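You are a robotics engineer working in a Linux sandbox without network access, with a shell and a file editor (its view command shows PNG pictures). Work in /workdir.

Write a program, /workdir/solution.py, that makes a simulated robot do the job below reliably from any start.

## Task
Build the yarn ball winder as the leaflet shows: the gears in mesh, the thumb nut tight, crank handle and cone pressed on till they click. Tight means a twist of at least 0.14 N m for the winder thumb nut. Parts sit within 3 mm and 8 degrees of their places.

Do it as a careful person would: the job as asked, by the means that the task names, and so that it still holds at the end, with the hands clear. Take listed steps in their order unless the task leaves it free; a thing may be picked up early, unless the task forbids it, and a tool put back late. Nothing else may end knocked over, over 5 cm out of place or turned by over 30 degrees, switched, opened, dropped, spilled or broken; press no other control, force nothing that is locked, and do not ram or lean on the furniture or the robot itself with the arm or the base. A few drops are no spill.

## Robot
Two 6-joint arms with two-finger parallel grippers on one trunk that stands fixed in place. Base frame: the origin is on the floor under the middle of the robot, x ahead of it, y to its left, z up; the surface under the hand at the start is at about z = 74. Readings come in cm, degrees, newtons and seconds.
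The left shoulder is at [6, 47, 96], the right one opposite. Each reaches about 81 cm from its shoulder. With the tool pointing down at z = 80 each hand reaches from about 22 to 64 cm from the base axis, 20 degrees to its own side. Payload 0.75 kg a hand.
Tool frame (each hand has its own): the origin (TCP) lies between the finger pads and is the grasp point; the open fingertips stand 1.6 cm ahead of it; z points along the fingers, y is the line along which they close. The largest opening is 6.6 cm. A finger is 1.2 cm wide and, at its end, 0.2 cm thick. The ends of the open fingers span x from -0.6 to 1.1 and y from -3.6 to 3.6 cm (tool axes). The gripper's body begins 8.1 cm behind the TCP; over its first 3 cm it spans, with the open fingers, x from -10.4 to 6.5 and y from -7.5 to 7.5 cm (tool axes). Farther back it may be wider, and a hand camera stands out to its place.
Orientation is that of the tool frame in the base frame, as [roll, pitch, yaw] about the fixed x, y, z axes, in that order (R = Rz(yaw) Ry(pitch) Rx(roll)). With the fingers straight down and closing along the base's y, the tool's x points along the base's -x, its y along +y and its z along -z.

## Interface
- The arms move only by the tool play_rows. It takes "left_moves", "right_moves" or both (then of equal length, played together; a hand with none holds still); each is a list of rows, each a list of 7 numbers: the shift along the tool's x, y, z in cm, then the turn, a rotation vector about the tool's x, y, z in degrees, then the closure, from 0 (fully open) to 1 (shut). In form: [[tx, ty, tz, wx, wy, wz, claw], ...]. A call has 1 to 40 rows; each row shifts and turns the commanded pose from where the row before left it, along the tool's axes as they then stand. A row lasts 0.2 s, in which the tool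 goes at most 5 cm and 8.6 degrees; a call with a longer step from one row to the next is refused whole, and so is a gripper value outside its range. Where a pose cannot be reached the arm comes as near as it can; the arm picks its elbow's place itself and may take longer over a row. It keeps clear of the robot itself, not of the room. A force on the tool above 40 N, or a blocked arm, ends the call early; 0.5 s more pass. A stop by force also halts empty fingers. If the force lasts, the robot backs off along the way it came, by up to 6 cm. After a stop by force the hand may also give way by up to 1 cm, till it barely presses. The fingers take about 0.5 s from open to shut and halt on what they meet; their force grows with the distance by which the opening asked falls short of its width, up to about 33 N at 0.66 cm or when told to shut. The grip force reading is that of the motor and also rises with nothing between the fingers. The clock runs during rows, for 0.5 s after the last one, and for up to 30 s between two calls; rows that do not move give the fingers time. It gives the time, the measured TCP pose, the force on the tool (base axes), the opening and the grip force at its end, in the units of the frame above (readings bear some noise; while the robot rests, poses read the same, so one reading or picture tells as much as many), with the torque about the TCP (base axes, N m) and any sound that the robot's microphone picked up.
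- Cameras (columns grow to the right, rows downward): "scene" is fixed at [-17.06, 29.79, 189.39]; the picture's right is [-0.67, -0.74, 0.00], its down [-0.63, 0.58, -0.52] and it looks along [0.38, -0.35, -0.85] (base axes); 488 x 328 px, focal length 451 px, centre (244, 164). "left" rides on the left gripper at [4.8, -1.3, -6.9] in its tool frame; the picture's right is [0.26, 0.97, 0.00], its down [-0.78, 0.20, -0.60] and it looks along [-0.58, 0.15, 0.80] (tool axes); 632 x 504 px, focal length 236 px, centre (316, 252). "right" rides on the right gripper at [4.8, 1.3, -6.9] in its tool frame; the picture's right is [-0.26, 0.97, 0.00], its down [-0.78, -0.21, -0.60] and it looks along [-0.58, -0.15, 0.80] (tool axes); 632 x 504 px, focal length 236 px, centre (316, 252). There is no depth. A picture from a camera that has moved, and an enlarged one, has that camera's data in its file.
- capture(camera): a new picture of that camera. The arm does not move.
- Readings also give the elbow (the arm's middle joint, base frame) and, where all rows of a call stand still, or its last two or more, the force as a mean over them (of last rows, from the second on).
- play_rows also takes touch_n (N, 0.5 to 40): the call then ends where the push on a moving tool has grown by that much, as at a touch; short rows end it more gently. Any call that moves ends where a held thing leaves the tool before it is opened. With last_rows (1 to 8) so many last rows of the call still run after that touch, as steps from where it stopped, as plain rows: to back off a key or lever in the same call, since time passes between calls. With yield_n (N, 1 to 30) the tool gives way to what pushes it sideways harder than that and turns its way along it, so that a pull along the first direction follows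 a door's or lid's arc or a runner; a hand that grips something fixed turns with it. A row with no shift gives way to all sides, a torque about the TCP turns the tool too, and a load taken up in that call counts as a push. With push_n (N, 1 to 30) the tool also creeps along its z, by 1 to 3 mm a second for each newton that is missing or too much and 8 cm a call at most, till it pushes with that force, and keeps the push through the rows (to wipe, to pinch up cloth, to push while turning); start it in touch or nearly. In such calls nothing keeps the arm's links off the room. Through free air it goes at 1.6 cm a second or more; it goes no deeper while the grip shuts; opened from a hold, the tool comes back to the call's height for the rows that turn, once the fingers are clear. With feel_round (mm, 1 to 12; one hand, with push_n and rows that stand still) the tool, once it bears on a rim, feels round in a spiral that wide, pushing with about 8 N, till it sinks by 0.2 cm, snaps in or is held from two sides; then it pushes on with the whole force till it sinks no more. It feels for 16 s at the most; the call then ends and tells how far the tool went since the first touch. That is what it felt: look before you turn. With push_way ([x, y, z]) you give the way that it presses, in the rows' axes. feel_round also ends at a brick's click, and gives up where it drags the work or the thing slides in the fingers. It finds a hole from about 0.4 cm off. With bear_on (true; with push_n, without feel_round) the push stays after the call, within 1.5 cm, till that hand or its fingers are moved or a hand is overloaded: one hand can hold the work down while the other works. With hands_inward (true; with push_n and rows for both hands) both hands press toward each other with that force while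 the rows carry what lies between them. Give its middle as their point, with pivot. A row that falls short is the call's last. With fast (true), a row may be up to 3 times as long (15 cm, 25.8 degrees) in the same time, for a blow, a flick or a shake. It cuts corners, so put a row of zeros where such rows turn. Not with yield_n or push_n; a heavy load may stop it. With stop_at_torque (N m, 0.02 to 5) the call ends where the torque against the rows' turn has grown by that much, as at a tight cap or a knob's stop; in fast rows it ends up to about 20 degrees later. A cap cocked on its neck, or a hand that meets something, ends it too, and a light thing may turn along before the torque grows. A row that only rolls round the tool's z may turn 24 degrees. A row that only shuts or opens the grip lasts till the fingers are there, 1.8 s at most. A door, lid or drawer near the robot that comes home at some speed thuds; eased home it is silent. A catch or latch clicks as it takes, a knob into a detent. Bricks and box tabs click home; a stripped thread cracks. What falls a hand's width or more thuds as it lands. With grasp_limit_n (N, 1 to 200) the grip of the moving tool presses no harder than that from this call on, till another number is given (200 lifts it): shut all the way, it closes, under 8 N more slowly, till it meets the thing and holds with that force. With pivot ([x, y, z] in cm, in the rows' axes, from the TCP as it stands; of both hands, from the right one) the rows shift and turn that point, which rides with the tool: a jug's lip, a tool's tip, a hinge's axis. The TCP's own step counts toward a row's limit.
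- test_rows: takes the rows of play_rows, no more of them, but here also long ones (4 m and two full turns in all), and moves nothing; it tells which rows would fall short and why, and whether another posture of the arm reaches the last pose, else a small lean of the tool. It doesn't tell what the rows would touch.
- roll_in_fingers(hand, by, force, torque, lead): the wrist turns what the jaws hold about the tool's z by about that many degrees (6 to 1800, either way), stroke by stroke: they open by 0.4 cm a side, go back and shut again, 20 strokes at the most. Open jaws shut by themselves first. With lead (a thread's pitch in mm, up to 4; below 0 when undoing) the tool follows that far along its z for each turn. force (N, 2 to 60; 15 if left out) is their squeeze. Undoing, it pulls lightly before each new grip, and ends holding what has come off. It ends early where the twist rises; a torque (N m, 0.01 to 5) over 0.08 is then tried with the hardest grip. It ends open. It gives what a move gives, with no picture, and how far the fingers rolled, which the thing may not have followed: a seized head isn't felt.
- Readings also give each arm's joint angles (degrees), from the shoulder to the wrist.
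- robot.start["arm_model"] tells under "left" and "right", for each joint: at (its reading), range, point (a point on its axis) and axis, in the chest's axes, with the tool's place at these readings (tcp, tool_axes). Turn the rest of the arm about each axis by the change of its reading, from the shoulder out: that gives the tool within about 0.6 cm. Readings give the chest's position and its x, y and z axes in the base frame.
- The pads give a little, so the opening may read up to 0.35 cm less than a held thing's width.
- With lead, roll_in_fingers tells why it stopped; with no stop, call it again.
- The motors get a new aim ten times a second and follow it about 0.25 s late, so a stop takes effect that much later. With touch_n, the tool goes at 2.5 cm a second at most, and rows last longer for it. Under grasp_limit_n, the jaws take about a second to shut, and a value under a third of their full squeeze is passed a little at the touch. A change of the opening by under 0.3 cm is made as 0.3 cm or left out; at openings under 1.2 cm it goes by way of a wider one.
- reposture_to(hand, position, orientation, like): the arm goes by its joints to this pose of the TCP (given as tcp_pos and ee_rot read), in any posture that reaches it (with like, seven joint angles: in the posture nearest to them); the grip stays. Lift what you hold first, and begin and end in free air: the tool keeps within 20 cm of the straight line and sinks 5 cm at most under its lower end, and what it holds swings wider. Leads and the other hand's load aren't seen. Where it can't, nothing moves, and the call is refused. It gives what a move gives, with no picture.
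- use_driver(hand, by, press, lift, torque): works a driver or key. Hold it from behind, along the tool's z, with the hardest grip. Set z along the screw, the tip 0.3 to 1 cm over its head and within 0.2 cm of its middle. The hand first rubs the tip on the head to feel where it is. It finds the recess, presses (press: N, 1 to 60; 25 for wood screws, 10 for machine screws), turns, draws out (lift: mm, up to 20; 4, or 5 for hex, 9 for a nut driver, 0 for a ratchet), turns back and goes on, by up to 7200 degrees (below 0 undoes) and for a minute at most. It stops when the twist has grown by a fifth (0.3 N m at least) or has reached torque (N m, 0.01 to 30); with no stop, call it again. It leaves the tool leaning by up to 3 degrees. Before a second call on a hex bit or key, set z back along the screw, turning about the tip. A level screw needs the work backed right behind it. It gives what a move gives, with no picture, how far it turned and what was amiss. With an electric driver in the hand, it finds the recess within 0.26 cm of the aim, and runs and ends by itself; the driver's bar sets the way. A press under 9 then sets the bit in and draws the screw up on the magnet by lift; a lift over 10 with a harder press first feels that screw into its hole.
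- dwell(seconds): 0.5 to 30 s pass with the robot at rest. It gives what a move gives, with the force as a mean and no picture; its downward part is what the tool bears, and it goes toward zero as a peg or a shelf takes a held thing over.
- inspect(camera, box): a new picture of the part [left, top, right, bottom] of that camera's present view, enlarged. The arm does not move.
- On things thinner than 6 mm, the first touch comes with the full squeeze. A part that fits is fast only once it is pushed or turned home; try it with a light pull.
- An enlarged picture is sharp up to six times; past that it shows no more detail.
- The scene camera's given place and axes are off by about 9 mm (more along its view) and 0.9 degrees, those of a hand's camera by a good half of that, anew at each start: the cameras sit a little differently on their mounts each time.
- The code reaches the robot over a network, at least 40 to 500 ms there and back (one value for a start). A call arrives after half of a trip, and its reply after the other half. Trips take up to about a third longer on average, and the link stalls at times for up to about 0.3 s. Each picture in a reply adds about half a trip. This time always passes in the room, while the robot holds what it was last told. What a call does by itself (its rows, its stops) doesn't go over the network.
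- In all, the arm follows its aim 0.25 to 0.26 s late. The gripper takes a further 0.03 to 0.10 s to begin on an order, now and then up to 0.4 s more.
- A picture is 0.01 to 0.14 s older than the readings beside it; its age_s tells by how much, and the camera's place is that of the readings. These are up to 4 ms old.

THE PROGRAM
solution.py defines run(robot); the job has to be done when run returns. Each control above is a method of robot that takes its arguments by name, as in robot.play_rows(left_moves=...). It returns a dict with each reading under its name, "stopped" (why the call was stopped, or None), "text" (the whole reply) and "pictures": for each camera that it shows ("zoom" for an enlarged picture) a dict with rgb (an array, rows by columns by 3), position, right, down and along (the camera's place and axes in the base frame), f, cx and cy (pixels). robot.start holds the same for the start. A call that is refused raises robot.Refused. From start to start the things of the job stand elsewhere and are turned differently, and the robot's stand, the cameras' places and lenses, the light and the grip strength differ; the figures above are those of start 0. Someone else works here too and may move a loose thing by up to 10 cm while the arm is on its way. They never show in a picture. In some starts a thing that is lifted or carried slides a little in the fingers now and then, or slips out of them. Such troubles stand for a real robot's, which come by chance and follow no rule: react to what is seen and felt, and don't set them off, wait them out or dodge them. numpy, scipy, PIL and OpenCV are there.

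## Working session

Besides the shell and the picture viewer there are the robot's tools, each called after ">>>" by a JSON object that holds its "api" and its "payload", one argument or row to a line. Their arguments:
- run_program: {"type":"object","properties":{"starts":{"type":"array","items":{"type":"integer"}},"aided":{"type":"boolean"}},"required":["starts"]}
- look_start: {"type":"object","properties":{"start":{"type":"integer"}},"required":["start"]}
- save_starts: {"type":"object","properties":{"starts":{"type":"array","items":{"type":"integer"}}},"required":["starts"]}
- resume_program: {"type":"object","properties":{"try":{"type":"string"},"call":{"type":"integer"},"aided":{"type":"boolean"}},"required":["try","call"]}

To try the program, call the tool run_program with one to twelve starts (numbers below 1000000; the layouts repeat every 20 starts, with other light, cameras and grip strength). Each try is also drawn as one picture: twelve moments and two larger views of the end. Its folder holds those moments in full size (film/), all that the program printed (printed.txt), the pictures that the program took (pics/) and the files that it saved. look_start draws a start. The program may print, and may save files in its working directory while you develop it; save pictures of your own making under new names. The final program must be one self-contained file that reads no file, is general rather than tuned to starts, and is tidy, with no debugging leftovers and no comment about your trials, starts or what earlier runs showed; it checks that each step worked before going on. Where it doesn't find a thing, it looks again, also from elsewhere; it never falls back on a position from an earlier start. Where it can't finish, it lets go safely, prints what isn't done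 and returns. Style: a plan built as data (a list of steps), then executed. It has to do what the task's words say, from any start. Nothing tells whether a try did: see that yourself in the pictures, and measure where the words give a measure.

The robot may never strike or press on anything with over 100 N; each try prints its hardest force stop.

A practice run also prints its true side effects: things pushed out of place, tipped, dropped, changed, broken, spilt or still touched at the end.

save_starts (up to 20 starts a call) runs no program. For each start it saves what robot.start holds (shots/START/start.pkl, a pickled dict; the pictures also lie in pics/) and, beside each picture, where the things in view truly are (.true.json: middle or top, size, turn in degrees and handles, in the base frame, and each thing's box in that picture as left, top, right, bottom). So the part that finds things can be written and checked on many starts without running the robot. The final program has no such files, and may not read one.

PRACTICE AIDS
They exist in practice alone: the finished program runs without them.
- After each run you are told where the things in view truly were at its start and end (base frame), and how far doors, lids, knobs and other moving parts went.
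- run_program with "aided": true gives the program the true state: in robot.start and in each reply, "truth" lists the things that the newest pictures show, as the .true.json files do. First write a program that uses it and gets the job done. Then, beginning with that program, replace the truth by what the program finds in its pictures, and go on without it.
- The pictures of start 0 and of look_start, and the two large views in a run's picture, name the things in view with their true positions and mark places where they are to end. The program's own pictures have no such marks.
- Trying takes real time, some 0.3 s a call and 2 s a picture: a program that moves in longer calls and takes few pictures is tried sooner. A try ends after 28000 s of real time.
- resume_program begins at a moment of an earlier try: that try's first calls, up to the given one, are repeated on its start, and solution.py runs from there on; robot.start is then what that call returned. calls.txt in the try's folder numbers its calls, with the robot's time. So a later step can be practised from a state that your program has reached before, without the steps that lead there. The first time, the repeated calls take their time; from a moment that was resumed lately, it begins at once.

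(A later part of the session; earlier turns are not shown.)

View /workdir/v/a.png

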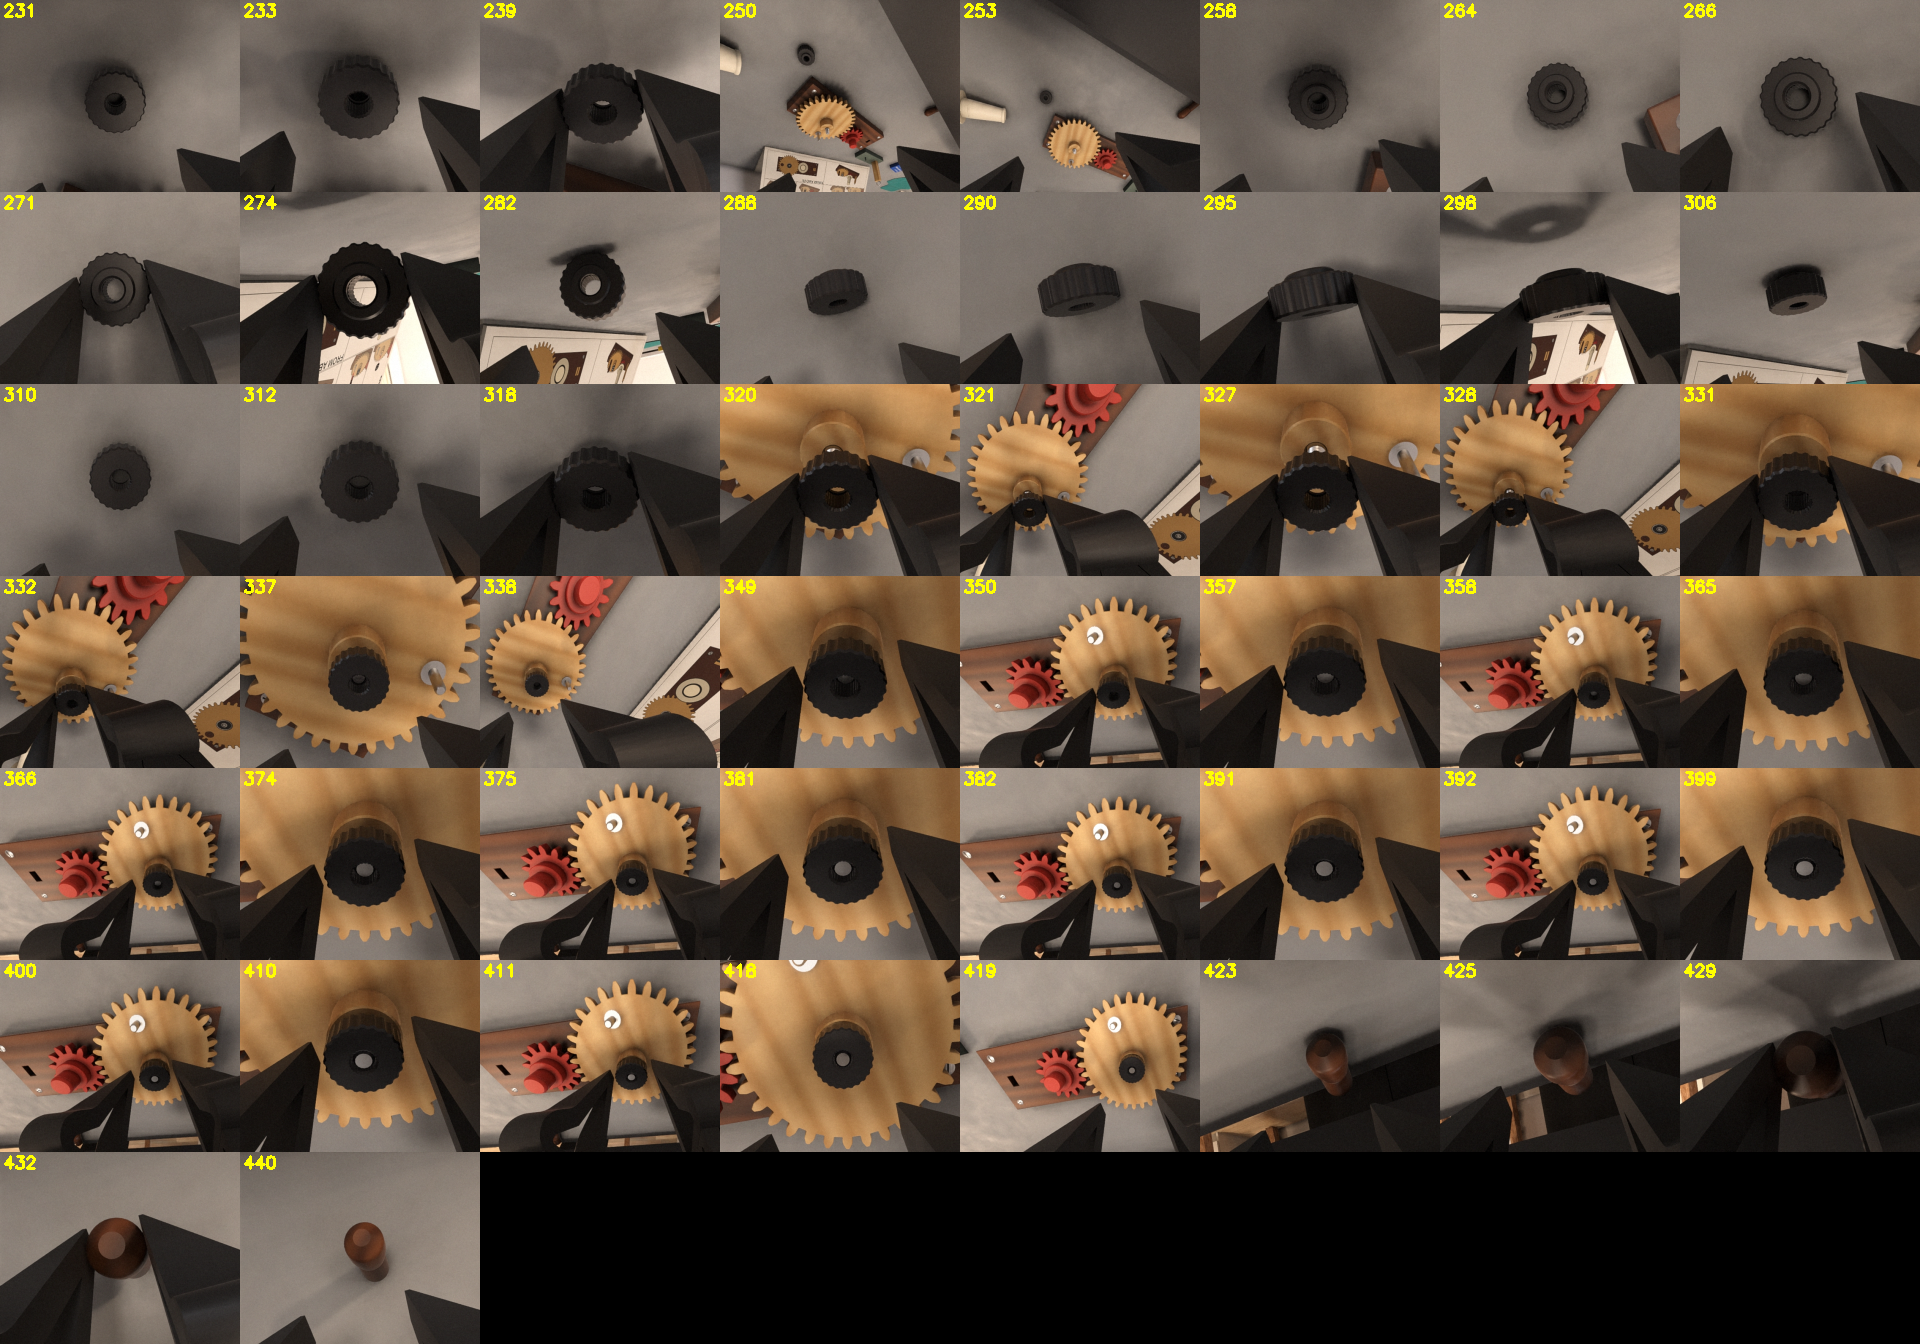

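View /workdir/v/b.png

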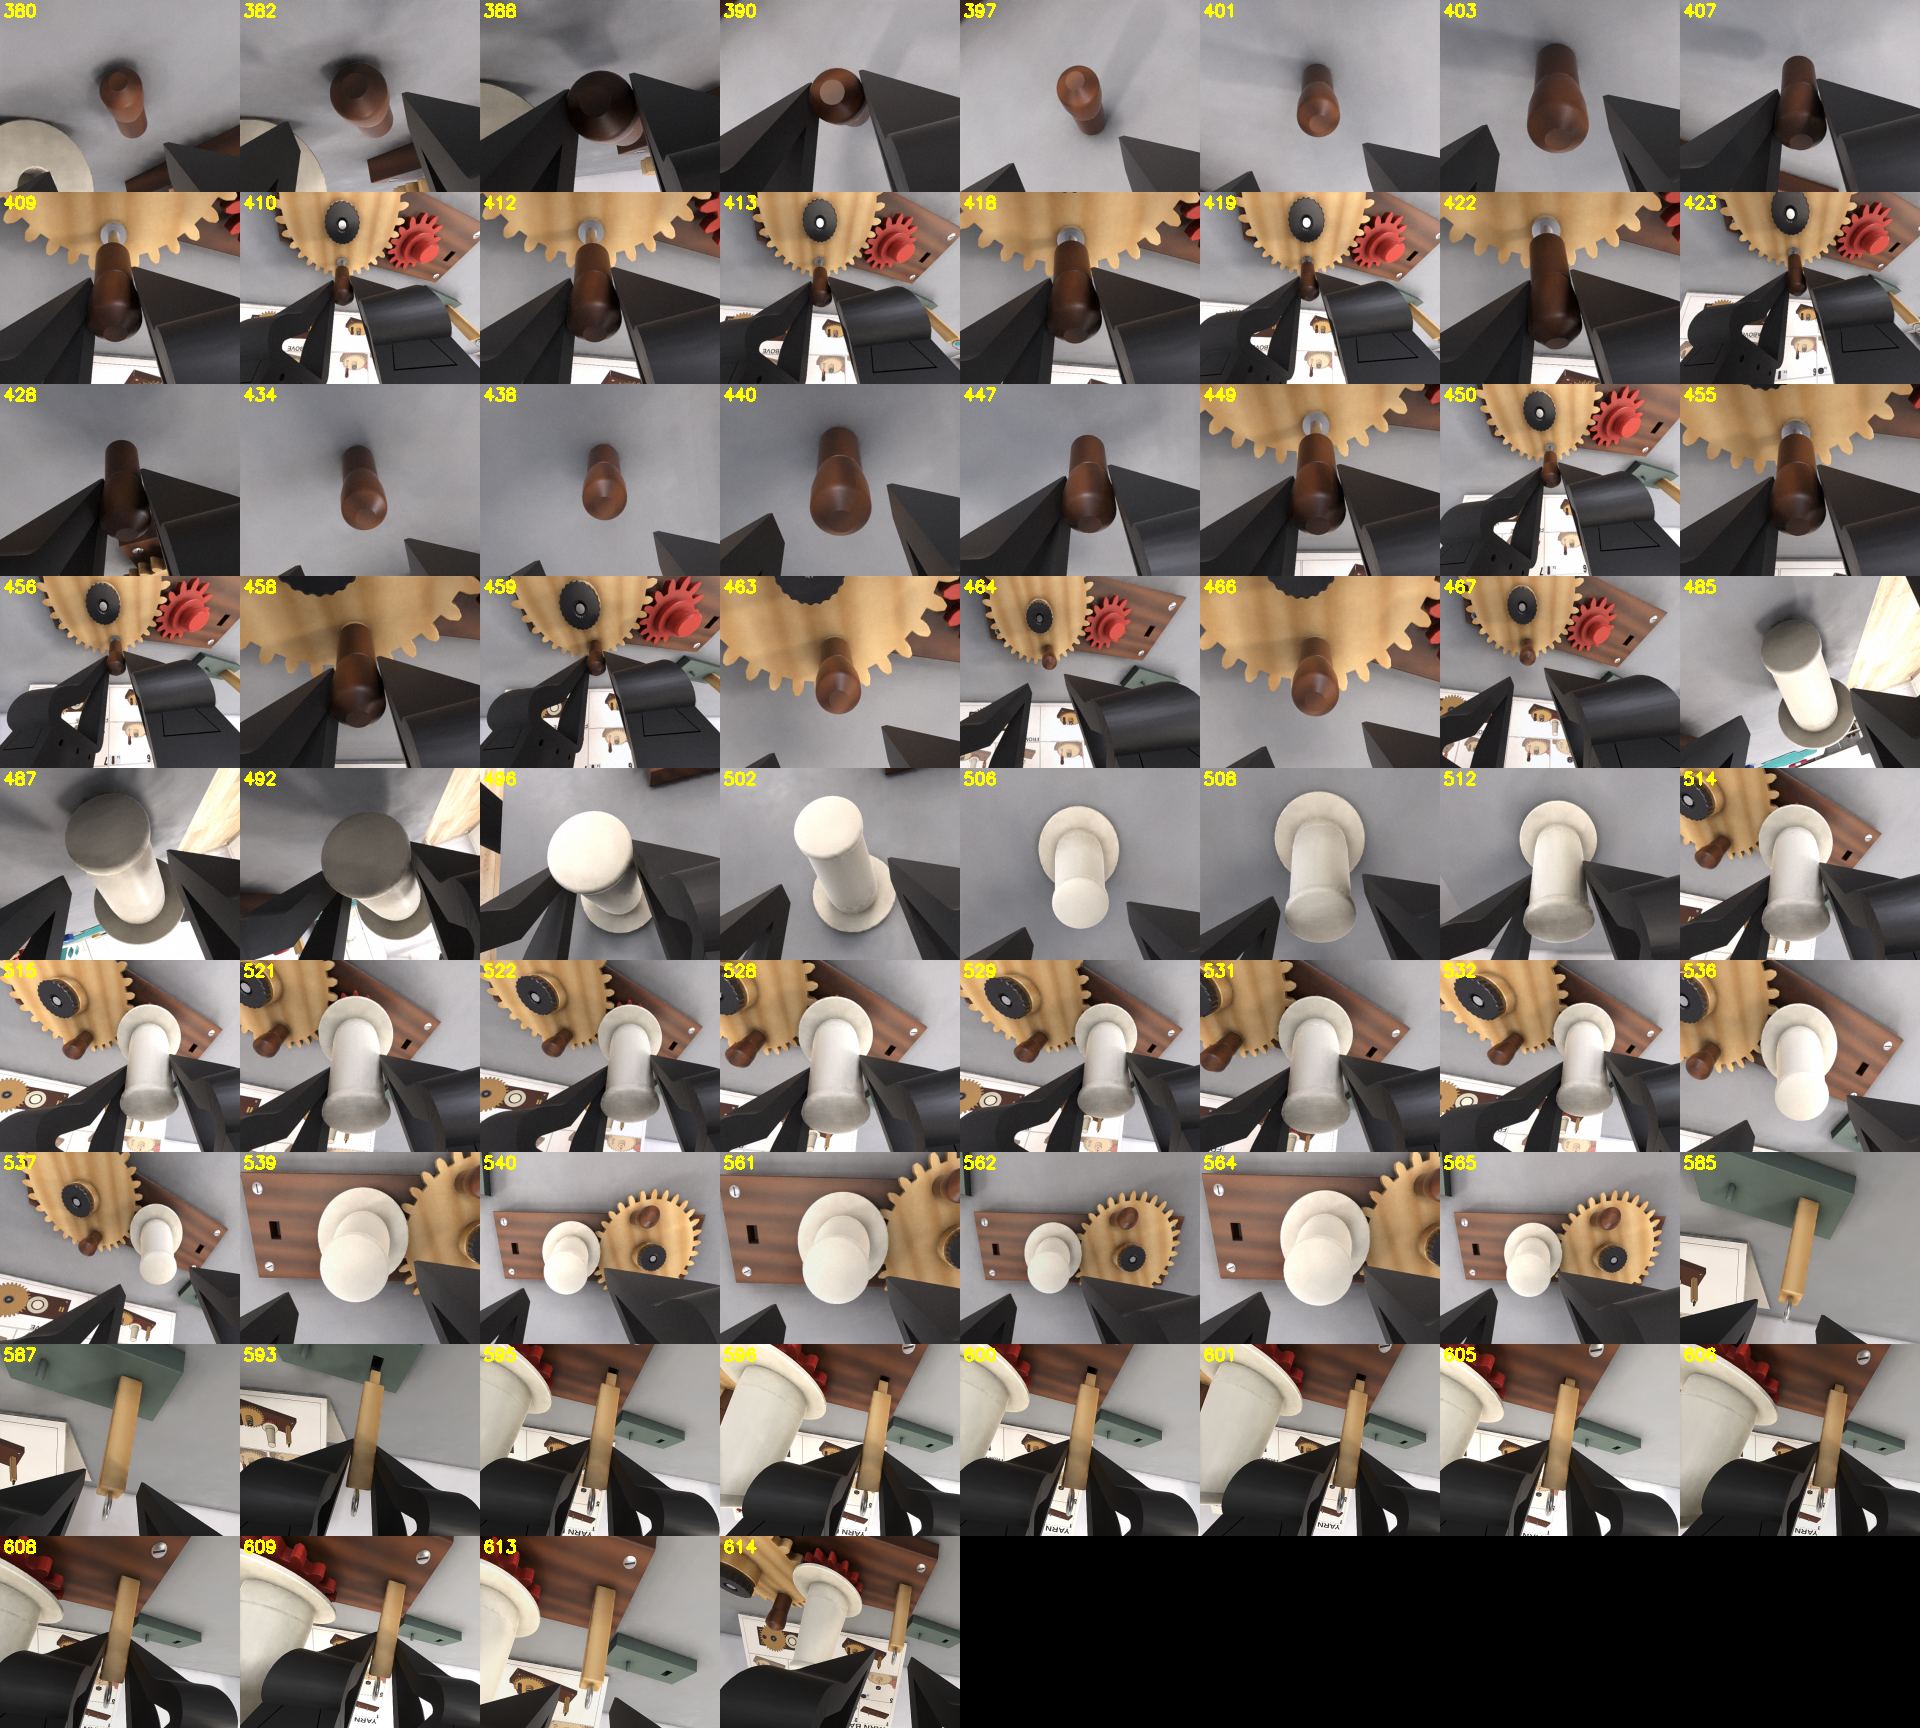

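>>> {"api": "run_program", "payload": {
  "starts": [124,125,126,127,128,129,130]
}}

```text
start 124: the program ran to its end; ended at 1101 s after 517 calls; force stops 0; side effects: none; picture: runs/046_start124/film.png
truly, at the start (base frame, cm): brass spacer middle [59.8, -3.2, 74.5], turned -4.0 degrees; brass spacer middle [34.2, -18.0, 74.5], turned 124.0 degrees; large gear middle [45.4, -41.0, 75.7], turned -172.0 degrees; small gear middle [31.2, -28.8, 76.0], turned -103.0 degrees; yarn guide middle [44.3, 11.1, 80.0], turned -112.0 degrees; winder thumb nut middle [58.7, -11.7, 74.6], turned -90.0 degrees; crank handle middle [30.9, -9.6, 74.9], turned -135.0 degrees; winding cone middle [58.1, -21.2, 76.6], turned 43.0 degrees; parts holder middle [43.2, 8.4, 75.6], turned -112.0 degrees; safety pin box middle [52.5, 24.0, 74.8], turned -97.0 degrees; teal mailer right inner wall middle [42.8, 32.7, 74.1], turned to 0.0 degrees (shut 90.0, open 0.0)
truly, at the end (base frame, cm): brass spacer middle [48.2, -23.7, 76.5], turned -79.0 degrees; brass spacer middle [48.2, -14.5, 76.5], turned 108.0 degrees; large gear middle [48.2, -23.7, 78.7], turned -153.0 degrees; small gear middle [48.2, -14.5, 79.0], turned -88.0 degrees; yarn guide middle [48.2, -6.3, 80.2], turned -90.0 degrees; winder thumb nut middle [48.2, -23.7, 80.5], turned -33.0 degrees; crank handle middle [44.3, -25.7, 80.7], turned 142.0 degrees; winding cone middle [48.2, -14.5, 83.8], turned -152.0 degrees; teal mailer right front ear middle [33.1, 41.1, 74.1], turned to -0.0 degrees (shut 90.0, open 0.0); teal mailer right inner wall middle [42.8, 32.7, 74.1], turned to 0.0 degrees (shut 90.0, open 0.0); teal mailer right wall top middle [42.8, 36.4, 74.1], turned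 to 0.0 degrees (shut 90.0, open 0.0); teal mailer right outer wall middle [42.8, 40.2, 74.1], turned to 0.0 degrees (shut 90.0, open 0.0); teal mailer front wall middle [33.0, 54.0, 74.1], turned to 0.0 degrees (shut 90.0, open 0.0); teal mailer middle [42.8, 54.0, 74.1], turned -90.0 degrees; safety pin box middle [52.5, 24.0, 74.8], turned -97.0 degrees; teal mailer right back ear middle [52.5, 41.1, 74.1], turned to 0.0 degrees (shut 90.0, open 0.0)
truly, parts that move: teal mailer right inner wall turns from 90 (shut) to 0 (open) degrees: 0 at the start, 0 to 0 on the way, 0 at the end; teal mailer right front ear turns from 90 (shut) to 0 (open) degrees: -0 at the start, -0 to -0 on the way, -0 at the end; teal mailer right wall top turns from 90 (shut) to 0 (open) degrees: 0 at the start, 0 to 0 on the way, 0 at the end; teal mailer right outer wall turns from 90 (shut) to 0 (open) degrees: 0 at the start, 0 to 0 on the way, 0 at the end; teal mailer front wall turns from 90 (shut) to 0 (open) degrees: 0 at the start, 0 to 0 on the way, 0 at the end; teal mailer right back ear turns from 90 (shut) to 0 (open) degrees: 0 at the start, 0 to 0 on the way, 0 at the end; teal mailer right lid wing turns from 90 (shut) to 0 (open) degrees: 0 at the start, 0 to 0 on the way, 0 at the end
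make room around the base: the cone is not where it was
The winder is built.

start 125: the program ran to its end; ended at 1127 s after 549 calls; force stops 0; side effects: none; picture: runs/046_start125/film.png
truly, at the start (base frame, cm): brass spacer middle [60.8, 8.7, 74.5], turned -8.0 degrees; brass spacer middle [44.7, -12.2, 74.5], turned 142.0 degrees; large gear middle [55.4, -37.4, 75.7], turned -36.0 degrees; small gear middle [68.0, -9.3, 76.0], turned 18.0 degrees; yarn guide middle [48.7, 13.2, 80.0], turned -80.0 degrees; winder thumb nut middle [40.3, 0.3, 74.6], turned 43.0 degrees; crank handle middle [44.3, -16.5, 74.9], turned 150.0 degrees; winding cone middle [37.9, -29.6, 76.6], turned -128.0 degrees; parts holder middle [49.3, 10.3, 75.6], turned -80.0 degrees; safety pin box middle [57.5, 29.0, 74.8], turned -97.0 degrees; teal mailer right inner wall middle [47.8, 37.7, 74.1], turned to 0.0 degrees (shut 90.0, open 0.0); teal mailer right wall top middle [47.8, 41.4, 74.1], turned to 0.0 degrees (shut 90.0, open 0.0); teal mailer right front ear middle [38.1, 46.1, 74.1], turned to -0.0 degrees (shut 90.0, open 0.0)
truly, at the end (base frame, cm): brass spacer middle [53.2, -18.7, 76.5], turned -32.0 degrees; brass spacer middle [53.2, -9.5, 76.5], turned 126.0 degrees; large gear middle [53.2, -18.7, 78.7], turned -5.0 degrees; small gear middle [53.2, -9.5, 79.0], turned -67.0 degrees; yarn guide middle [53.2, -1.3, 80.2], turned -90.0 degrees; winder thumb nut middle [53.2, -18.7, 80.6], turned 21.0 degrees; crank handle middle [57.6, -19.0, 80.7], turned 99.0 degrees; winding cone middle [53.2, -9.5, 83.8], turned 42.0 degrees; teal mailer right front ear middle [38.1, 46.1, 74.1], turned to -0.0 degrees (shut 90.0, open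 0.0); teal mailer right inner wall middle [47.8, 37.7, 74.1], turned to 0.0 degrees (shut 90.0, open 0.0); teal mailer right wall top middle [47.8, 41.4, 74.1], turned to 0.0 degrees (shut 90.0, open 0.0); teal mailer right outer wall middle [47.8, 45.2, 74.1], turned to 0.0 degrees (shut 90.0, open 0.0); teal mailer front wall middle [38.0, 59.0, 74.1], turned to 0.0 degrees (shut 90.0, open 0.0); safety pin box middle [57.5, 29.0, 74.8], turned -97.0 degrees; parts holder middle [49.0, 10.4, 75.6], turned -78.0 degrees
truly, parts that move: teal mailer right inner wall turns from 90 (shut) to 0 (open) degrees: 0 at the start, 0 to 0 on the way, 0 at the end; teal mailer right wall top turns from 90 (shut) to 0 (open) degrees: 0 at the start, 0 to 0 on the way, 0 at the end; teal mailer right front ear turns from 90 (shut) to 0 (open) degrees: -0 at the start, -0 to -0 on the way, -0 at the end; teal mailer right outer wall turns from 90 (shut) to 0 (open) degrees: 0 at the start, 0 to 0 on the way, 0 at the end; teal mailer front wall turns from 90 (shut) to 0 (open) degrees: 0 at the start, 0 to 0 on the way, 0 at the end; teal mailer right back ear turns from 90 (shut) to 0 (open) degrees: 0 at the start, 0 to 0 on the way, 0 at the end; teal mailer right lid wing turns from 90 (shut) to 0 (open) degrees: 0 at the start, 0 to 0 on the way, 0 at the end
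The winder is built.

start 126: the program ran to its end; ended at 971 s after 516 calls; force stops 0; side effects: none; picture: runs/046_start126/film.png
truly, at the start (base frame, cm): brass spacer middle [31.0, -32.4, 74.5], turned -143.0 degrees; brass spacer middle [39.3, 19.5, 74.5], turned 138.0 degrees; large gear middle [52.8, -33.2, 75.7], turned -21.0 degrees; small gear middle [35.5, 6.0, 76.0], turned 47.0 degrees; yarn guide middle [50.5, 12.3, 80.0], turned -87.0 degrees; winder thumb nut middle [51.7, -3.5, 74.6], turned 12.0 degrees; crank handle middle [34.7, -11.6, 74.9], turned -153.0 degrees; winding cone middle [32.7, -42.6, 76.6], turned -56.0 degrees; parts holder middle [50.6, 9.3, 75.6], turned -87.0 degrees; safety pin box middle [47.5, 29.0, 74.8], turned -97.0 degrees; teal mailer right inner wall middle [37.8, 37.7, 74.1], turned to 0.0 degrees (shut 90.0, open 0.0); teal mailer right wall top middle [37.8, 41.4, 74.1], turned to 0.0 degrees (shut 90.0, open 0.0); leaflet middle [73.2, -13.0, 87.3], turned -90.0 degrees
truly, at the end (base frame, cm): brass spacer middle [43.2, -18.7, 76.5], turned 42.0 degrees; large gear middle [43.2, -18.7, 78.7], turned 6.0 degrees; small gear middle [43.2, -9.5, 79.0], turned 14.0 degrees; yarn guide middle [43.2, -1.3, 80.2], turned -90.0 degrees; winder thumb nut middle [43.2, -18.7, 80.5], turned 27.0 degrees; crank handle middle [47.6, -18.3, 80.7], turned -143.0 degrees; winding cone middle [43.2, -9.5, 83.8], turned -61.0 degrees; teal mailer right inner wall middle [37.8, 37.7, 74.1], turned to 0.0 degrees (shut 90.0, open 0.0); teal mailer right front ear middle [28.1, 46.1, 74.1], turned to -0.0 degrees (shut 90.0, open 0.0); teal mailer right wall top middle [37.8, 41.4, 74.1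], turned to 0.0 degrees (shut 90.0, open 0.0); teal mailer right outer wall middle [37.8, 45.2, 74.1], turned to 0.0 degrees (shut 90.0, open 0.0); safety pin box middle [47.5, 29.0, 74.8], turned -97.0 degrees; teal mailer right back ear middle [47.5, 46.1, 74.1], turned to 0.0 degrees (shut 90.0, open 0.0); teal mailer front wall middle [28.0, 59.0, 74.1], turned to 0.0 degrees (shut 90.0, open 0.0); teal mailer middle [37.8, 59.0, 74.1], turned -90.0 degrees
truly, parts that move: teal mailer right inner wall turns from 90 (shut) to 0 (open) degrees: 0 at the start, 0 to 0 on the way, 0 at the end; teal mailer right wall top turns from 90 (shut) to 0 (open) degrees: 0 at the start, 0 to 0 on the way, 0 at the end; teal mailer right front ear turns from 90 (shut) to 0 (open) degrees: -0 at the start, -0 to -0 on the way, -0 at the end; teal mailer right outer wall turns from 90 (shut) to 0 (open) degrees: 0 at the start, 0 to 0 on the way, 0 at the end; teal mailer right back ear turns from 90 (shut) to 0 (open) degrees: 0 at the start, 0 to 0 on the way, 0 at the end; teal mailer front wall turns from 90 (shut) to 0 (open) degrees: 0 at the start, 0 to 0 on the way, 0 at the end; teal mailer right lid wing turns from 90 (shut) to 0 (open) degrees: 0 at the start, 0 to 0 on the way, 0 at the end
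spacer on the threaded axle: the spacer is not where it was
The winder is built.

start 127: the program ran to its end; ended at 1398 s after 629 calls; force stops 0; side effects: none; picture: runs/046_start127/film.png
truly, at the start (base frame, cm): brass spacer middle [31.4, -1.6, 74.5], turned 156.0 degrees; brass spacer middle [42.2, 3.4, 74.5], turned -109.0 degrees; large gear middle [62.7, -33.2, 75.7], turned -92.0 degrees; small gear middle [41.7, 11.6, 76.0], turned 119.0 degrees; yarn guide middle [58.7, 15.3, 80.0], turned -79.0 degrees; winder thumb nut middle [47.9, -37.2, 74.6], turned 25.0 degrees; crank handle middle [58.5, -0.9, 74.9], turned -168.0 degrees; winding cone middle [45.2, -30.0, 76.6], turned -130.0 degrees; parts holder middle [59.3, 12.3, 75.6], turned -79.0 degrees
truly, at the end (base frame, cm): brass spacer middle [48.2, -9.5, 76.5], turned 145.0 degrees; brass spacer middle [48.2, -18.7, 76.5], turned -102.0 degrees; large gear middle [48.2, -18.7, 78.7], turned -75.0 degrees; small gear middle [48.2, -9.5, 79.0], turned 94.0 degrees; yarn guide middle [58.7, 15.3, 80.0], turned -79.0 degrees; winder thumb nut middle [48.2, -18.7, 80.6], turned 44.0 degrees; crank handle middle [65.2, 0.8, 74.9], turned 151.0 degrees; winding cone middle [44.4, -39.3, 78.6], turned -87.0 degrees; teal mailer right front ear middle [33.1, 46.1, 74.1], turned to -0.0 degrees (shut 90.0, open 0.0); teal mailer right inner wall middle [42.8, 37.7, 74.1], turned to 0.0 degrees (shut 90.0, open 0.0); teal mailer right wall top middle [42.8, 41.4, 74.1], turned to 0.0 degrees (shut 90.0, open 0.0); teal mailer right outer wall middle [42.8, 45.2, 74.1], turned to 0.0 degrees (shut 90.0, open 0.0); safety pin box middle [52.5, 29.0, 74.8], turned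 -97.0 degrees; teal mailer front wall middle [33.0, 59.0, 74.1], turned to 0.0 degrees (shut 90.0, open 0.0); teal mailer right back ear middle [52.5, 46.1, 74.1], turned to 0.0 degrees (shut 90.0, open 0.0); teal mailer middle [42.8, 59.0, 74.1], turned -90.0 degrees
truly, parts that move: teal mailer right front ear turns from 90 (shut) to 0 (open) degrees: -0 at the start, -0 to -0 on the way, -0 at the end; teal mailer right inner wall turns from 90 (shut) to 0 (open) degrees: 0 at the start, 0 to 0 on the way, 0 at the end; teal mailer right wall top turns from 90 (shut) to 0 (open) degrees: 0 at the start, 0 to 0 on the way, 0 at the end; teal mailer right outer wall turns from 90 (shut) to 0 (open) degrees: 0 at the start, 0 to 0 on the way, 0 at the end; teal mailer front wall turns from 90 (shut) to 0 (open) degrees: 0 at the start, 0 to 0 on the way, 0 at the end; teal mailer right back ear turns from 90 (shut) to 0 (open) degrees: 0 at the start, 0 to 0 on the way, 0 at the end; teal mailer lid turns from 90 (shut) to 0 (open) degrees: -0 at the start, -0 to -0 on the way, -0 at the end; teal mailer right lid wing turns from 90 (shut) to 0 (open) degrees: 0 at the start, 0 to 0 on the way, 0 at the end
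crank handle pressed on to the large gear's pin: the fingers have missed the crank handle
crank handle pressed on to the large gear's pin: the crank handle is not where it was
crank handle pressed on to the large gear's pin: the cone is not where it was
crank handle pressed on to the large gear's pin: there is no way to move the crank handle
crank handle pressed on to the large gear's pin: there is no way to move the crank handle
crank handle pressed on to the large gear's pin: there is no way to move the crank handle
crank handle pressed on to the large gear's pin: there is no way to move the crank handle
crank handle pressed on to the large gear's pin: there is no way to move the crank handle
crank handle pressed on to the large gear's pin: there is no way to move the crank handle
crank handle pressed on to the large gear's pin: there is no way to move the crank handle
Not done: crank handle pressed on to the large gear's pin; cone pressed on to the small gear; yarn guide in its slot

start 128: the program ran to its end; ended at 1051 s after 560 calls; force stops 0; side effects: none; picture: runs/046_start128/film.png
truly, at the start (base frame, cm): brass spacer middle [28.2, -26.9, 74.5], turned 57.0 degrees; brass spacer middle [27.6, 6.3, 74.5], turned -172.0 degrees; large gear middle [54.9, -32.5, 75.7], turned -5.0 degrees; small gear middle [39.3, 2.5, 76.0], turned 67.0 degrees; yarn guide middle [54.0, 1.8, 80.0], turned -77.0 degrees; winder thumb nut middle [34.2, -23.7, 74.6], turned 176.0 degrees; crank handle middle [54.2, 18.0, 74.9], turned -5.0 degrees; winding cone middle [30.5, -48.0, 76.6], turned -105.0 degrees; parts holder middle [54.7, -1.2, 75.6], turned -77.0 degrees; safety pin box middle [47.5, 24.0, 74.8], turned -97.0 degrees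; teal mailer right inner wall middle [37.8, 32.7, 74.1], turned to 0.0 degrees (shut 90.0, open 0.0); teal mailer right wall top middle [37.8, 36.4, 74.1], turned to 0.0 degrees (shut 90.0, open 0.0)
truly, at the end (base frame, cm): brass spacer middle [43.2, -23.7, 76.5], turned 99.0 degrees; large gear middle [43.2, -23.7, 78.7], turned 20.0 degrees; small gear middle [43.2, -14.5, 79.0], turned 58.0 degrees; yarn guide middle [43.2, -6.3, 80.2], turned -91.0 degrees; winder thumb nut middle [43.2, -23.7, 80.6], turned 39.0 degrees; crank handle middle [47.3, -22.2, 80.7], turned 8.0 degrees; winding cone middle [43.2, -14.5, 83.8], turned -130.0 degrees; teal mailer right front ear middle [28.1, 41.1, 74.1], turned to -0.0 degrees (shut 90.0, open 0.0); teal mailer right inner wall middle [37.8, 32.7, 74.1], turned to 0.0 degrees (shut 90.0, open 0.0); teal mailer right wall top middle [37.8, 36.4, 74.1], turned to 0.0 degrees (shut 90.0, open 0.0); teal mailer right outer wall middle [37.8, 40.2, 74.1], turned to 0.0 degrees (shut 90.0, open 0.0); teal mailer front wall middle [28.0, 54.0, 74.1], turned to 0.0 degrees (shut 90.0, open 0.0); safety pin box middle [47.5, 24.0, 74.8], turned -97.0 degrees; teal mailer right back ear middle [47.5, 41.1, 74.1], turned to 0.0 degrees (shut 90.0, open 0.0); teal mailer middle [37.8, 54.0, 74.1], turned -90.0 degrees; teal mailer back wall middle [47.7, 54.0, 74.1], turned to -0.0 degrees (shut 90.0, open 0.0)
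truly, parts that move: teal mailer right inner wall turns from 90 (shut) to 0 (open) degrees: 0 at the start, 0 to 0 on the way, 0 at the end; teal mailer right wall top turns from 90 (shut) to 0 (open) degrees: 0 at the start, 0 to 0 on the way, 0 at the end; teal mailer right front ear turns from 90 (shut) to 0 (open) degrees: -0 at the start, -0 to -0 on the way, -0 at the end; teal mailer right outer wall turns from 90 (shut) to 0 (open) degrees: 0 at the start, 0 to 0 on the way, 0 at the end; teal mailer front wall turns from 90 (shut) to 0 (open) degrees: 0 at the start, 0 to 0 on the way, 0 at the end; teal mailer right back ear turns from 90 (shut) to 0 (open) degrees: 0 at the start, 0 to 0 on the way, 0 at the end; teal mailer right lid wing turns from 90 (shut) to 0 (open) degrees: 0 at the start, 0 to 0 on the way, 0 at the end; teal mailer back wall turns from 90 (shut) to 0 (open) degrees: -0 at the start, -0 to -0 on the way, -0 at the end
The winder is built.

start 129: the program ran to its end; ended at 1149 s after 529 calls; force stops 0; side effects: none; picture: runs/046_start129/film.png
truly, at the start (base frame, cm): brass spacer middle [61.6, 15.4, 74.5], turned 43.0 degrees; brass spacer middle [41.6, -5.0, 74.5], turned -46.0 degrees; large gear middle [55.9, -32.7, 75.7], turned 103.0 degrees; small gear middle [31.9, 0.0, 76.0], turned 30.0 degrees; yarn guide middle [57.7, 6.0, 80.0], turned -69.0 degrees; winder thumb nut middle [57.1, -20.0, 74.6], turned -29.0 degrees; crank handle middle [42.4, -3.5, 75.5], turned -169.0 degrees; winding cone middle [36.7, -41.5, 76.6], turned -169.0 degrees; parts holder middle [58.8, 3.2, 75.6], turned -69.0 degrees; safety pin box middle [52.5, 29.0, 74.8], turned -97.0 degrees; teal mailer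 right inner wall middle [42.8, 37.7, 74.1], turned to 0.0 degrees (shut 90.0, open 0.0); teal mailer right wall top middle [42.8, 41.4, 74.1], turned to 0.0 degrees (shut 90.0, open 0.0)
truly, at the end (base frame, cm): brass spacer middle [48.2, -18.7, 76.5], turned -4.0 degrees; brass spacer middle [48.2, -9.5, 76.5], turned -15.0 degrees; large gear middle [48.2, -18.7, 78.7], turned 152.0 degrees; small gear middle [48.2, -9.5, 79.0], turned 37.0 degrees; yarn guide middle [48.2, -1.3, 80.2], turned -90.0 degrees; winder thumb nut middle [48.2, -18.7, 80.6], turned -52.0 degrees; crank handle middle [44.3, -16.7, 80.7], turned 1.0 degrees; winding cone middle [48.2, -9.5, 83.8], turned 158.0 degrees; teal mailer right front ear middle [33.1, 46.1, 74.1], turned to -0.0 degrees (shut 90.0, open 0.0); teal mailer right inner wall middle [42.8, 37.7, 74.1], turned to 0.0 degrees (shut 90.0, open 0.0); teal mailer right wall top middle [42.8, 41.4, 74.1], turned to 0.0 degrees (shut 90.0, open 0.0); teal mailer right outer wall middle [42.8, 45.2, 74.1], turned to 0.0 degrees (shut 90.0, open 0.0); safety pin box middle [52.5, 29.0, 74.8], turned -97.0 degrees; teal mailer front wall middle [33.0, 59.0, 74.1], turned to 0.0 degrees (shut 90.0, open 0.0); teal mailer right back ear middle [52.5, 46.1, 74.1], turned to 0.0 degrees (shut 90.0, open 0.0); teal mailer middle [42.8, 59.0, 74.1], turned -90.0 degrees
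truly, parts that move: teal mailer right inner wall turns from 90 (shut) to 0 (open) degrees: 0 at the start, 0 to 0 on the way, 0 at the end; teal mailer right wall top turns from 90 (shut) to 0 (open) degrees: 0 at the start, 0 to 0 on the way, 0 at the end; teal mailer right front ear turns from 90 (shut) to 0 (open) degrees: -0 at the start, -0 to -0 on the way, -0 at the end; teal mailer right outer wall turns from 90 (shut) to 0 (open) degrees: 0 at the start, 0 to 0 on the way, 0 at the end; teal mailer front wall turns from 90 (shut) to 0 (open) degrees: 0 at the start, 0 to 0 on the way, 0 at the end; teal mailer right back ear turns from 90 (shut) to 0 (open) degrees: 0 at the start, 0 to 0 on the way, 0 at the end; teal mailer right lid wing turns from 90 (shut) to 0 (open) degrees: 0 at the start, 0 to 0 on the way, 0 at the end
The winder is built.

start 130: the program ran to its end; ended at 906 s after 463 calls; force stops 0; side effects: none; picture: runs/046_start130/film.png
truly, at the start (base frame, cm): brass spacer middle [29.7, -38.6, 74.5], turned 87.0 degrees; brass spacer middle [25.9, -1.8, 74.5], turned -5.0 degrees; large gear middle [43.6, -44.3, 75.7], turned -57.0 degrees; small gear middle [50.0, -23.7, 76.0], turned -6.0 degrees; yarn guide middle [50.3, 8.4, 80.0], turned -110.0 degrees; winder thumb nut middle [28.1, -16.4, 74.6], turned 161.0 degrees; crank handle middle [48.3, -3.2, 74.9], turned -11.0 degrees; winding cone middle [23.8, -25.3, 76.5], turned 5.0 degrees; parts holder middle [49.2, 5.6, 75.6], turned -110.0 degrees; safety pin box middle [42.5, 24.0, 74.8], turned -97.0 degrees; teal mailer right inner wall middle [32.8, 32.7, 74.1], turned to 0.0 degrees (shut 90.0, open 0.0); leaflet middle [68.5, -18.7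, 87.3], turned -90.0 degrees
truly, at the end (base frame, cm): brass spacer middle [38.2, -23.7, 76.5], turned 109.0 degrees; brass spacer middle [38.2, -14.5, 76.5], turned -21.0 degrees; large gear middle [38.2, -23.7, 78.7], turned -6.0 degrees; small gear middle [38.2, -14.5, 79.0], turned -12.0 degrees; yarn guide middle [38.2, -6.3, 80.2], turned -91.0 degrees; winder thumb nut middle [38.2, -23.7, 80.6], turned 158.0 degrees; crank handle middle [42.6, -24.1, 80.7], turned -84.0 degrees; winding cone middle [38.2, -14.5, 83.8], turned 101.0 degrees; teal mailer right inner wall middle [32.8, 32.7, 74.1], turned to 0.0 degrees (shut 90.0, open 0.0); teal mailer right wall top middle [32.8, 36.4, 74.1], turned to 0.0 degrees (shut 90.0, open 0.0); teal mailer right front ear middle [23.1, 41.1, 74.1], turned to -0.0 degrees (shut 90.0, open 0.0); teal mailer right outer wall middle [32.8, 40.2, 74.1], turned to 0.0 degrees (shut 90.0, open 0.0); safety pin box middle [42.5, 24.0, 74.8], turned -97.0 degrees; teal mailer right back ear middle [42.5, 41.1, 74.1], turned to 0.0 degrees (shut 90.0, open 0.0); teal mailer front wall middle [23.0, 54.0, 74.1], turned to 0.0 degrees (shut 90.0, open 0.0); teal mailer middle [32.8, 54.0, 74.1], turned -90.0 degrees
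truly, parts that move: teal mailer right inner wall turns from 90 (shut) to 0 (open) degrees: 0 at the start, 0 to 0 on the way, 0 at the end; teal mailer right wall top turns from 90 (shut) to 0 (open) degrees: 0 at the start, 0 to 0 on the way, 0 at the end; teal mailer right outer wall turns from 90 (shut) to 0 (open) degrees: 0 at the start, 0 to 0 on the way, 0 at the end; teal mailer right back ear turns from 90 (shut) to 0 (open) degrees: 0 at the start, 0 to 0 on the way, 0 at the end; teal mailer back wall turns from 90 (shut) to 0 (open) degrees: -0 at the start, -0 to -0 on the way, -0 at the end; teal mailer right lid wing turns from 90 (shut) to 0 (open) degrees: 0 at the start, 0 to 0 on the way, 0 at the end; teal mailer right front ear turns from 90 (shut) to 0 (open) degrees: -0 at the start, -0 to -0 on the way, -0 at the end; teal mailer front wall turns from 90 (shut) to 0 (open) degrees: 0 at the start, 0 to 0 on the way, 0 at the end
small gear on the plain axle, in mesh: the small gear is not where it was
The winder is built.
```

```bash
cd /workdir; cat > sheet.py <<'EOF'
import glob,os,sys,cv2,numpy as np
def sheet(run,lo,hi,name,cols=6,w=320):
    fs=sorted(glob.glob(f'runs/{run}/pics/*_zoom.png'),key=lambda p:int(os.path.basename(p).split('_')[0]))
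    fs=[p for p in fs if lo<=int(os.path.basename(p).split('_')[0])<=hi]
    T=[]
    for p in fs:
        im=cv2.resize(cv2.imread(p),(w,int(w*.8)),interpolation=cv2.INTER_AREA); cv2.putText(im,os.path.basename(p).split('_')[0],(3,16),0,.55,(0,255,255),2); T.append(im)
    while len(T)%cols: T.append(T[0]*0)
    cv2.imwrite(name,np.vstack([np.hstack(T[i:i+cols]) for i in range(0,len(T),cols)])); print(len(fs))
if __name__=='__main__': sheet(sys.argv[1],int(sys.argv[2]),int(sys.argv[3]),'v/a.png',*map(int,sys.argv[4:]))
EOF
python sheet.py 046_start127 380 720 8 240; cat m/a_geometry.py | sed -n 60,118p; sed -n 1,110p m/c_arm.py
```

```text
133


def apply(pose, points):
    return np.asarray(points, float) @ pose[:3, :3].T + pose[:3, 3]


def shifted(pose, by):
    return frame(place=by) @ pose


def backed(tool, by):
    """The tool pose drawn back along its fingers."""
    return tool @ frame(place=(0, 0, -by))


def twist(step, centre):
    """The motion that turns by step[3:] about centre and then shifts by step[:3]."""
    turn = turn_matrix(step[3:])
    return frame(turn, centre - turn @ centre + step[:3])


def difference(goal, start, centre):
    """The twist about centre that takes start to goal."""
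    motion = goal @ invert(start)
    return np.r_[apply(motion, centre) - centre, turn_vector(motion[:3, :3])]


def unit(vectors):
    return vectors / np.maximum(np.linalg.norm(vectors, axis=-1, keepdims=True), 1e-12)


def tilt_of(pose):
    return np.arccos(np.clip(pose[2, 2], -1, 1))


def heading_of(pose):
    return np.arctan2(pose[1, 0], pose[0, 0])


def around(count):
    return np.arange(count) * 2 * np.pi / count


def circle(radius, z, count, at=(0, 0)):
    a = around(count)
    return np.c_[at[0] + radius * np.cos(a), at[1] + radius * np.sin(a), np.full(count, z)]


def spread(shift, turn, axes=np.eye(3)):
    """Weight matrix of a pose that is known to these deviations (cm, degrees) along the axes."""
    deviations = np.r_[np.broadcast_to(shift, 3), np.broadcast_to(turn, 3) * DEG]
    both = np.kron(np.eye(2), axes)
    return both @ np.diag(deviations ** -2.0) @ both.T


def hand_pose(place, heading, tilt):
    """Fingers down, leaning by tilt towards heading (both in degrees), camera on the near side."""
    return frame(rot_z(heading * DEG) @ rot_y(np.pi - tilt * DEG), place)


# ---------------------------------------------------------------- the arms

UPPER_ARM, FOREARM, HAND, ELBOW_BEND = 30.585, 30.0, 19.98, 11.227 * DEG
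JOINT_LOW = np.array([-150, -95, 24, -168, 10, -168]) * DEG
JOINT_HIGH = np.array([150, 69, 165, 168, 120, 168]) * DEG
FULL_OPENING = 6.6


def chain(shoulder, q):
    """The place and axis of each of the six joints, and the tool's pose."""
    waist = rot_z(q[0])
    elbow = shoulder + UPPER_ARM * (waist @ rot_y(q[1] + ELBOW_BEND))[:, 2]
    forearm = waist @ rot_y(q[1] + q[2])
    wrist = elbow + FOREARM * forearm[:, 2]
    rolled = forearm @ rot_z(q[3])
    tool = rolled @ rot_y(q[4]) @ rot_z(q[5])
    places = np.array([shoulder, shoulder, elbow, wrist, wrist, wrist])
    axes = np.array([UP, waist[:, 1], waist[:, 1], forearm[:, 2], rolled[:, 1], tool[:, 2]])
    return places, axes, frame(tool, wrist + HAND * tool[:, 2])


def joints_for(shoulder, poses):
    """Joint angles for a pose or a stack of poses; the arm comes out straight where it is too short."""
    turn = poses[..., :3, :3]
    wrist = poses[..., :3, 3] - HAND * turn[..., 2] - shoulder
    reach = np.clip(np.linalg.norm(wrist, axis=-1), 1, UPPER_ARM + FOREARM - 1e-9)
    waist = np.arctan2(wrist[..., 1], wrist[..., 0])
    lift = (np.arctan2(np.hypot(wrist[..., 0], wrist[..., 1]), wrist[..., 2]) - ELBOW_BEND
            - np.arccos((UPPER_ARM ** 2 + reach ** 2 - FOREARM ** 2) / (2 * UPPER_ARM * reach)))
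    elbow = np.arccos((reach ** 2 - UPPER_ARM ** 2 - FOREARM ** 2) / (2 * UPPER_ARM * FOREARM)) + ELBOW_BEND
    forearm = Rotation.from_euler("ZY", np.stack([waist, lift + elbow], -1)).as_matrix()
    rest = np.swapaxes(forearm, -1, -2) @ turn
    return np.stack([waist, lift, elbow, np.arctan2(rest[..., 1, 2], rest[..., 0, 2]),
                     np.arccos(np.clip(rest[..., 2, 2], -1, 1)),
                     np.arctan2(rest[..., 2, 1], -rest[..., 2, 0])], -1)


def joint_room(q):
    """How far the nearest joint is from the end of its usable range."""
    return np.minimum(q - JOINT_LOW, JOINT_HIGH - q).min(-1)


def gravity_load(shoulder, q):
    """The torque of the arm's own weight on each joint, in N m."""
    places, axes, tool = chain(shoulder, q)
    elbow, wrist = places[2], places[3]
    load = np.zeros(6)
    for mass, centre, joints in ((0.8, 0.35 * shoulder + 0.65 * elbow, 2), (0.73, 0.37 * elbow + 0.63 * wrist, 3),
                                 (0.73, apply(tool, (-0.9, 0, -10.3)), 6)):
        lever = (centre - places[:joints]) / 100
        load[:joints] += 9.81 * mass * (axes[:joints, 1] * lever[:, 0] - axes[:joints, 0] * lever[:, 1])
    return load


class Arm:
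    """One arm: what its readings mean, and how its soft joints are brought to a pose.

    errors holds the joints' offsets (6), their give under the arm's weight (6), and the twist
    of the camera on its mount (6).
    lag is reading minus order for each joint when it last moved up (row 0) or down (row 1).
    """

    def __init__(self, robot, side):
        self.robot, self.side = robot, side
        self.shoulder = np.array(robot.start["chest position"]) + [6, 47 if side == "left" else -47, 0]
        self.errors = np.zeros(18)
        self.lag = np.array([[-0.15, 0.25, 0.05, -0.08, -0.2, -0.2], [0.18, 1.6, 0.5, 0.12, 0.35, 0.2]]) * DEG
        self.falling = np.zeros(6, bool)
        self.claw, self.held, self.heard = 0.0, None, ""
        self.read(robot.start)
        self.order = self.joints
        picture = robot.start["pictures"][side]
        self.given_mount = invert(chain(self.shoulder, self.joints)[2]) @ camera_of(picture)
        self.focal, self.picture_size = picture["f"], np.array(np.shape(picture["rgb"])[1::-1])

    def read(self, reply):
        turn = Rotation.from_euler("xyz", reply[self.side + "_ee_rot"], degrees=True).as_matrix()
        self.joints = joints_for(self.shoulder, frame(turn, reply[self.side + "_tcp_pos"]))
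        self.opening = reply[self.side + "_gripper_width"]
        self.heard += str(reply.get("heard") or "")
        self.reply = reply

    def misreading(self, q, errors):
        return errors[:6] + errors[6:12] * gravity_load(self.shoulder, q)

    def tool_at(self, q, errors):
        return chain(self.shoulder, q + self.misreading(q, errors))[2]

    def mount(self, errors):
        return twist(errors[12:], self.given_mount[:3, 3]) @ self.given_mount

    @property
    def pose(self):
        """Where the tool truly is."""
        return self.tool_at(self.joints, self.errors)

    def joints_at(self, pose):
        """The joint readings at which the tool truly has this pose."""
        q = joints_for(self.shoulder, pose)
        return q - self.misreading(q - self.misreading(q, self.errors), self.errors)

    def rows_to(self, orders):
        """Rows that lead through the ordered joint angles, each within the limits of one row."""
        rows, last = [], self.order
        for order in orders:
            for count in range(1, 60):
                poses = [chain(self.shoulder, last + (order - last) * k / count)[2] for k in range(count + 1)]
                steps = [invert(a) @ b for a, b in zip(poses, poses[1:])]
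                steps = np.array([np.r_[step[:3, 3], turn_vector(step[:3, :3]) / DEG] for step in steps])
```

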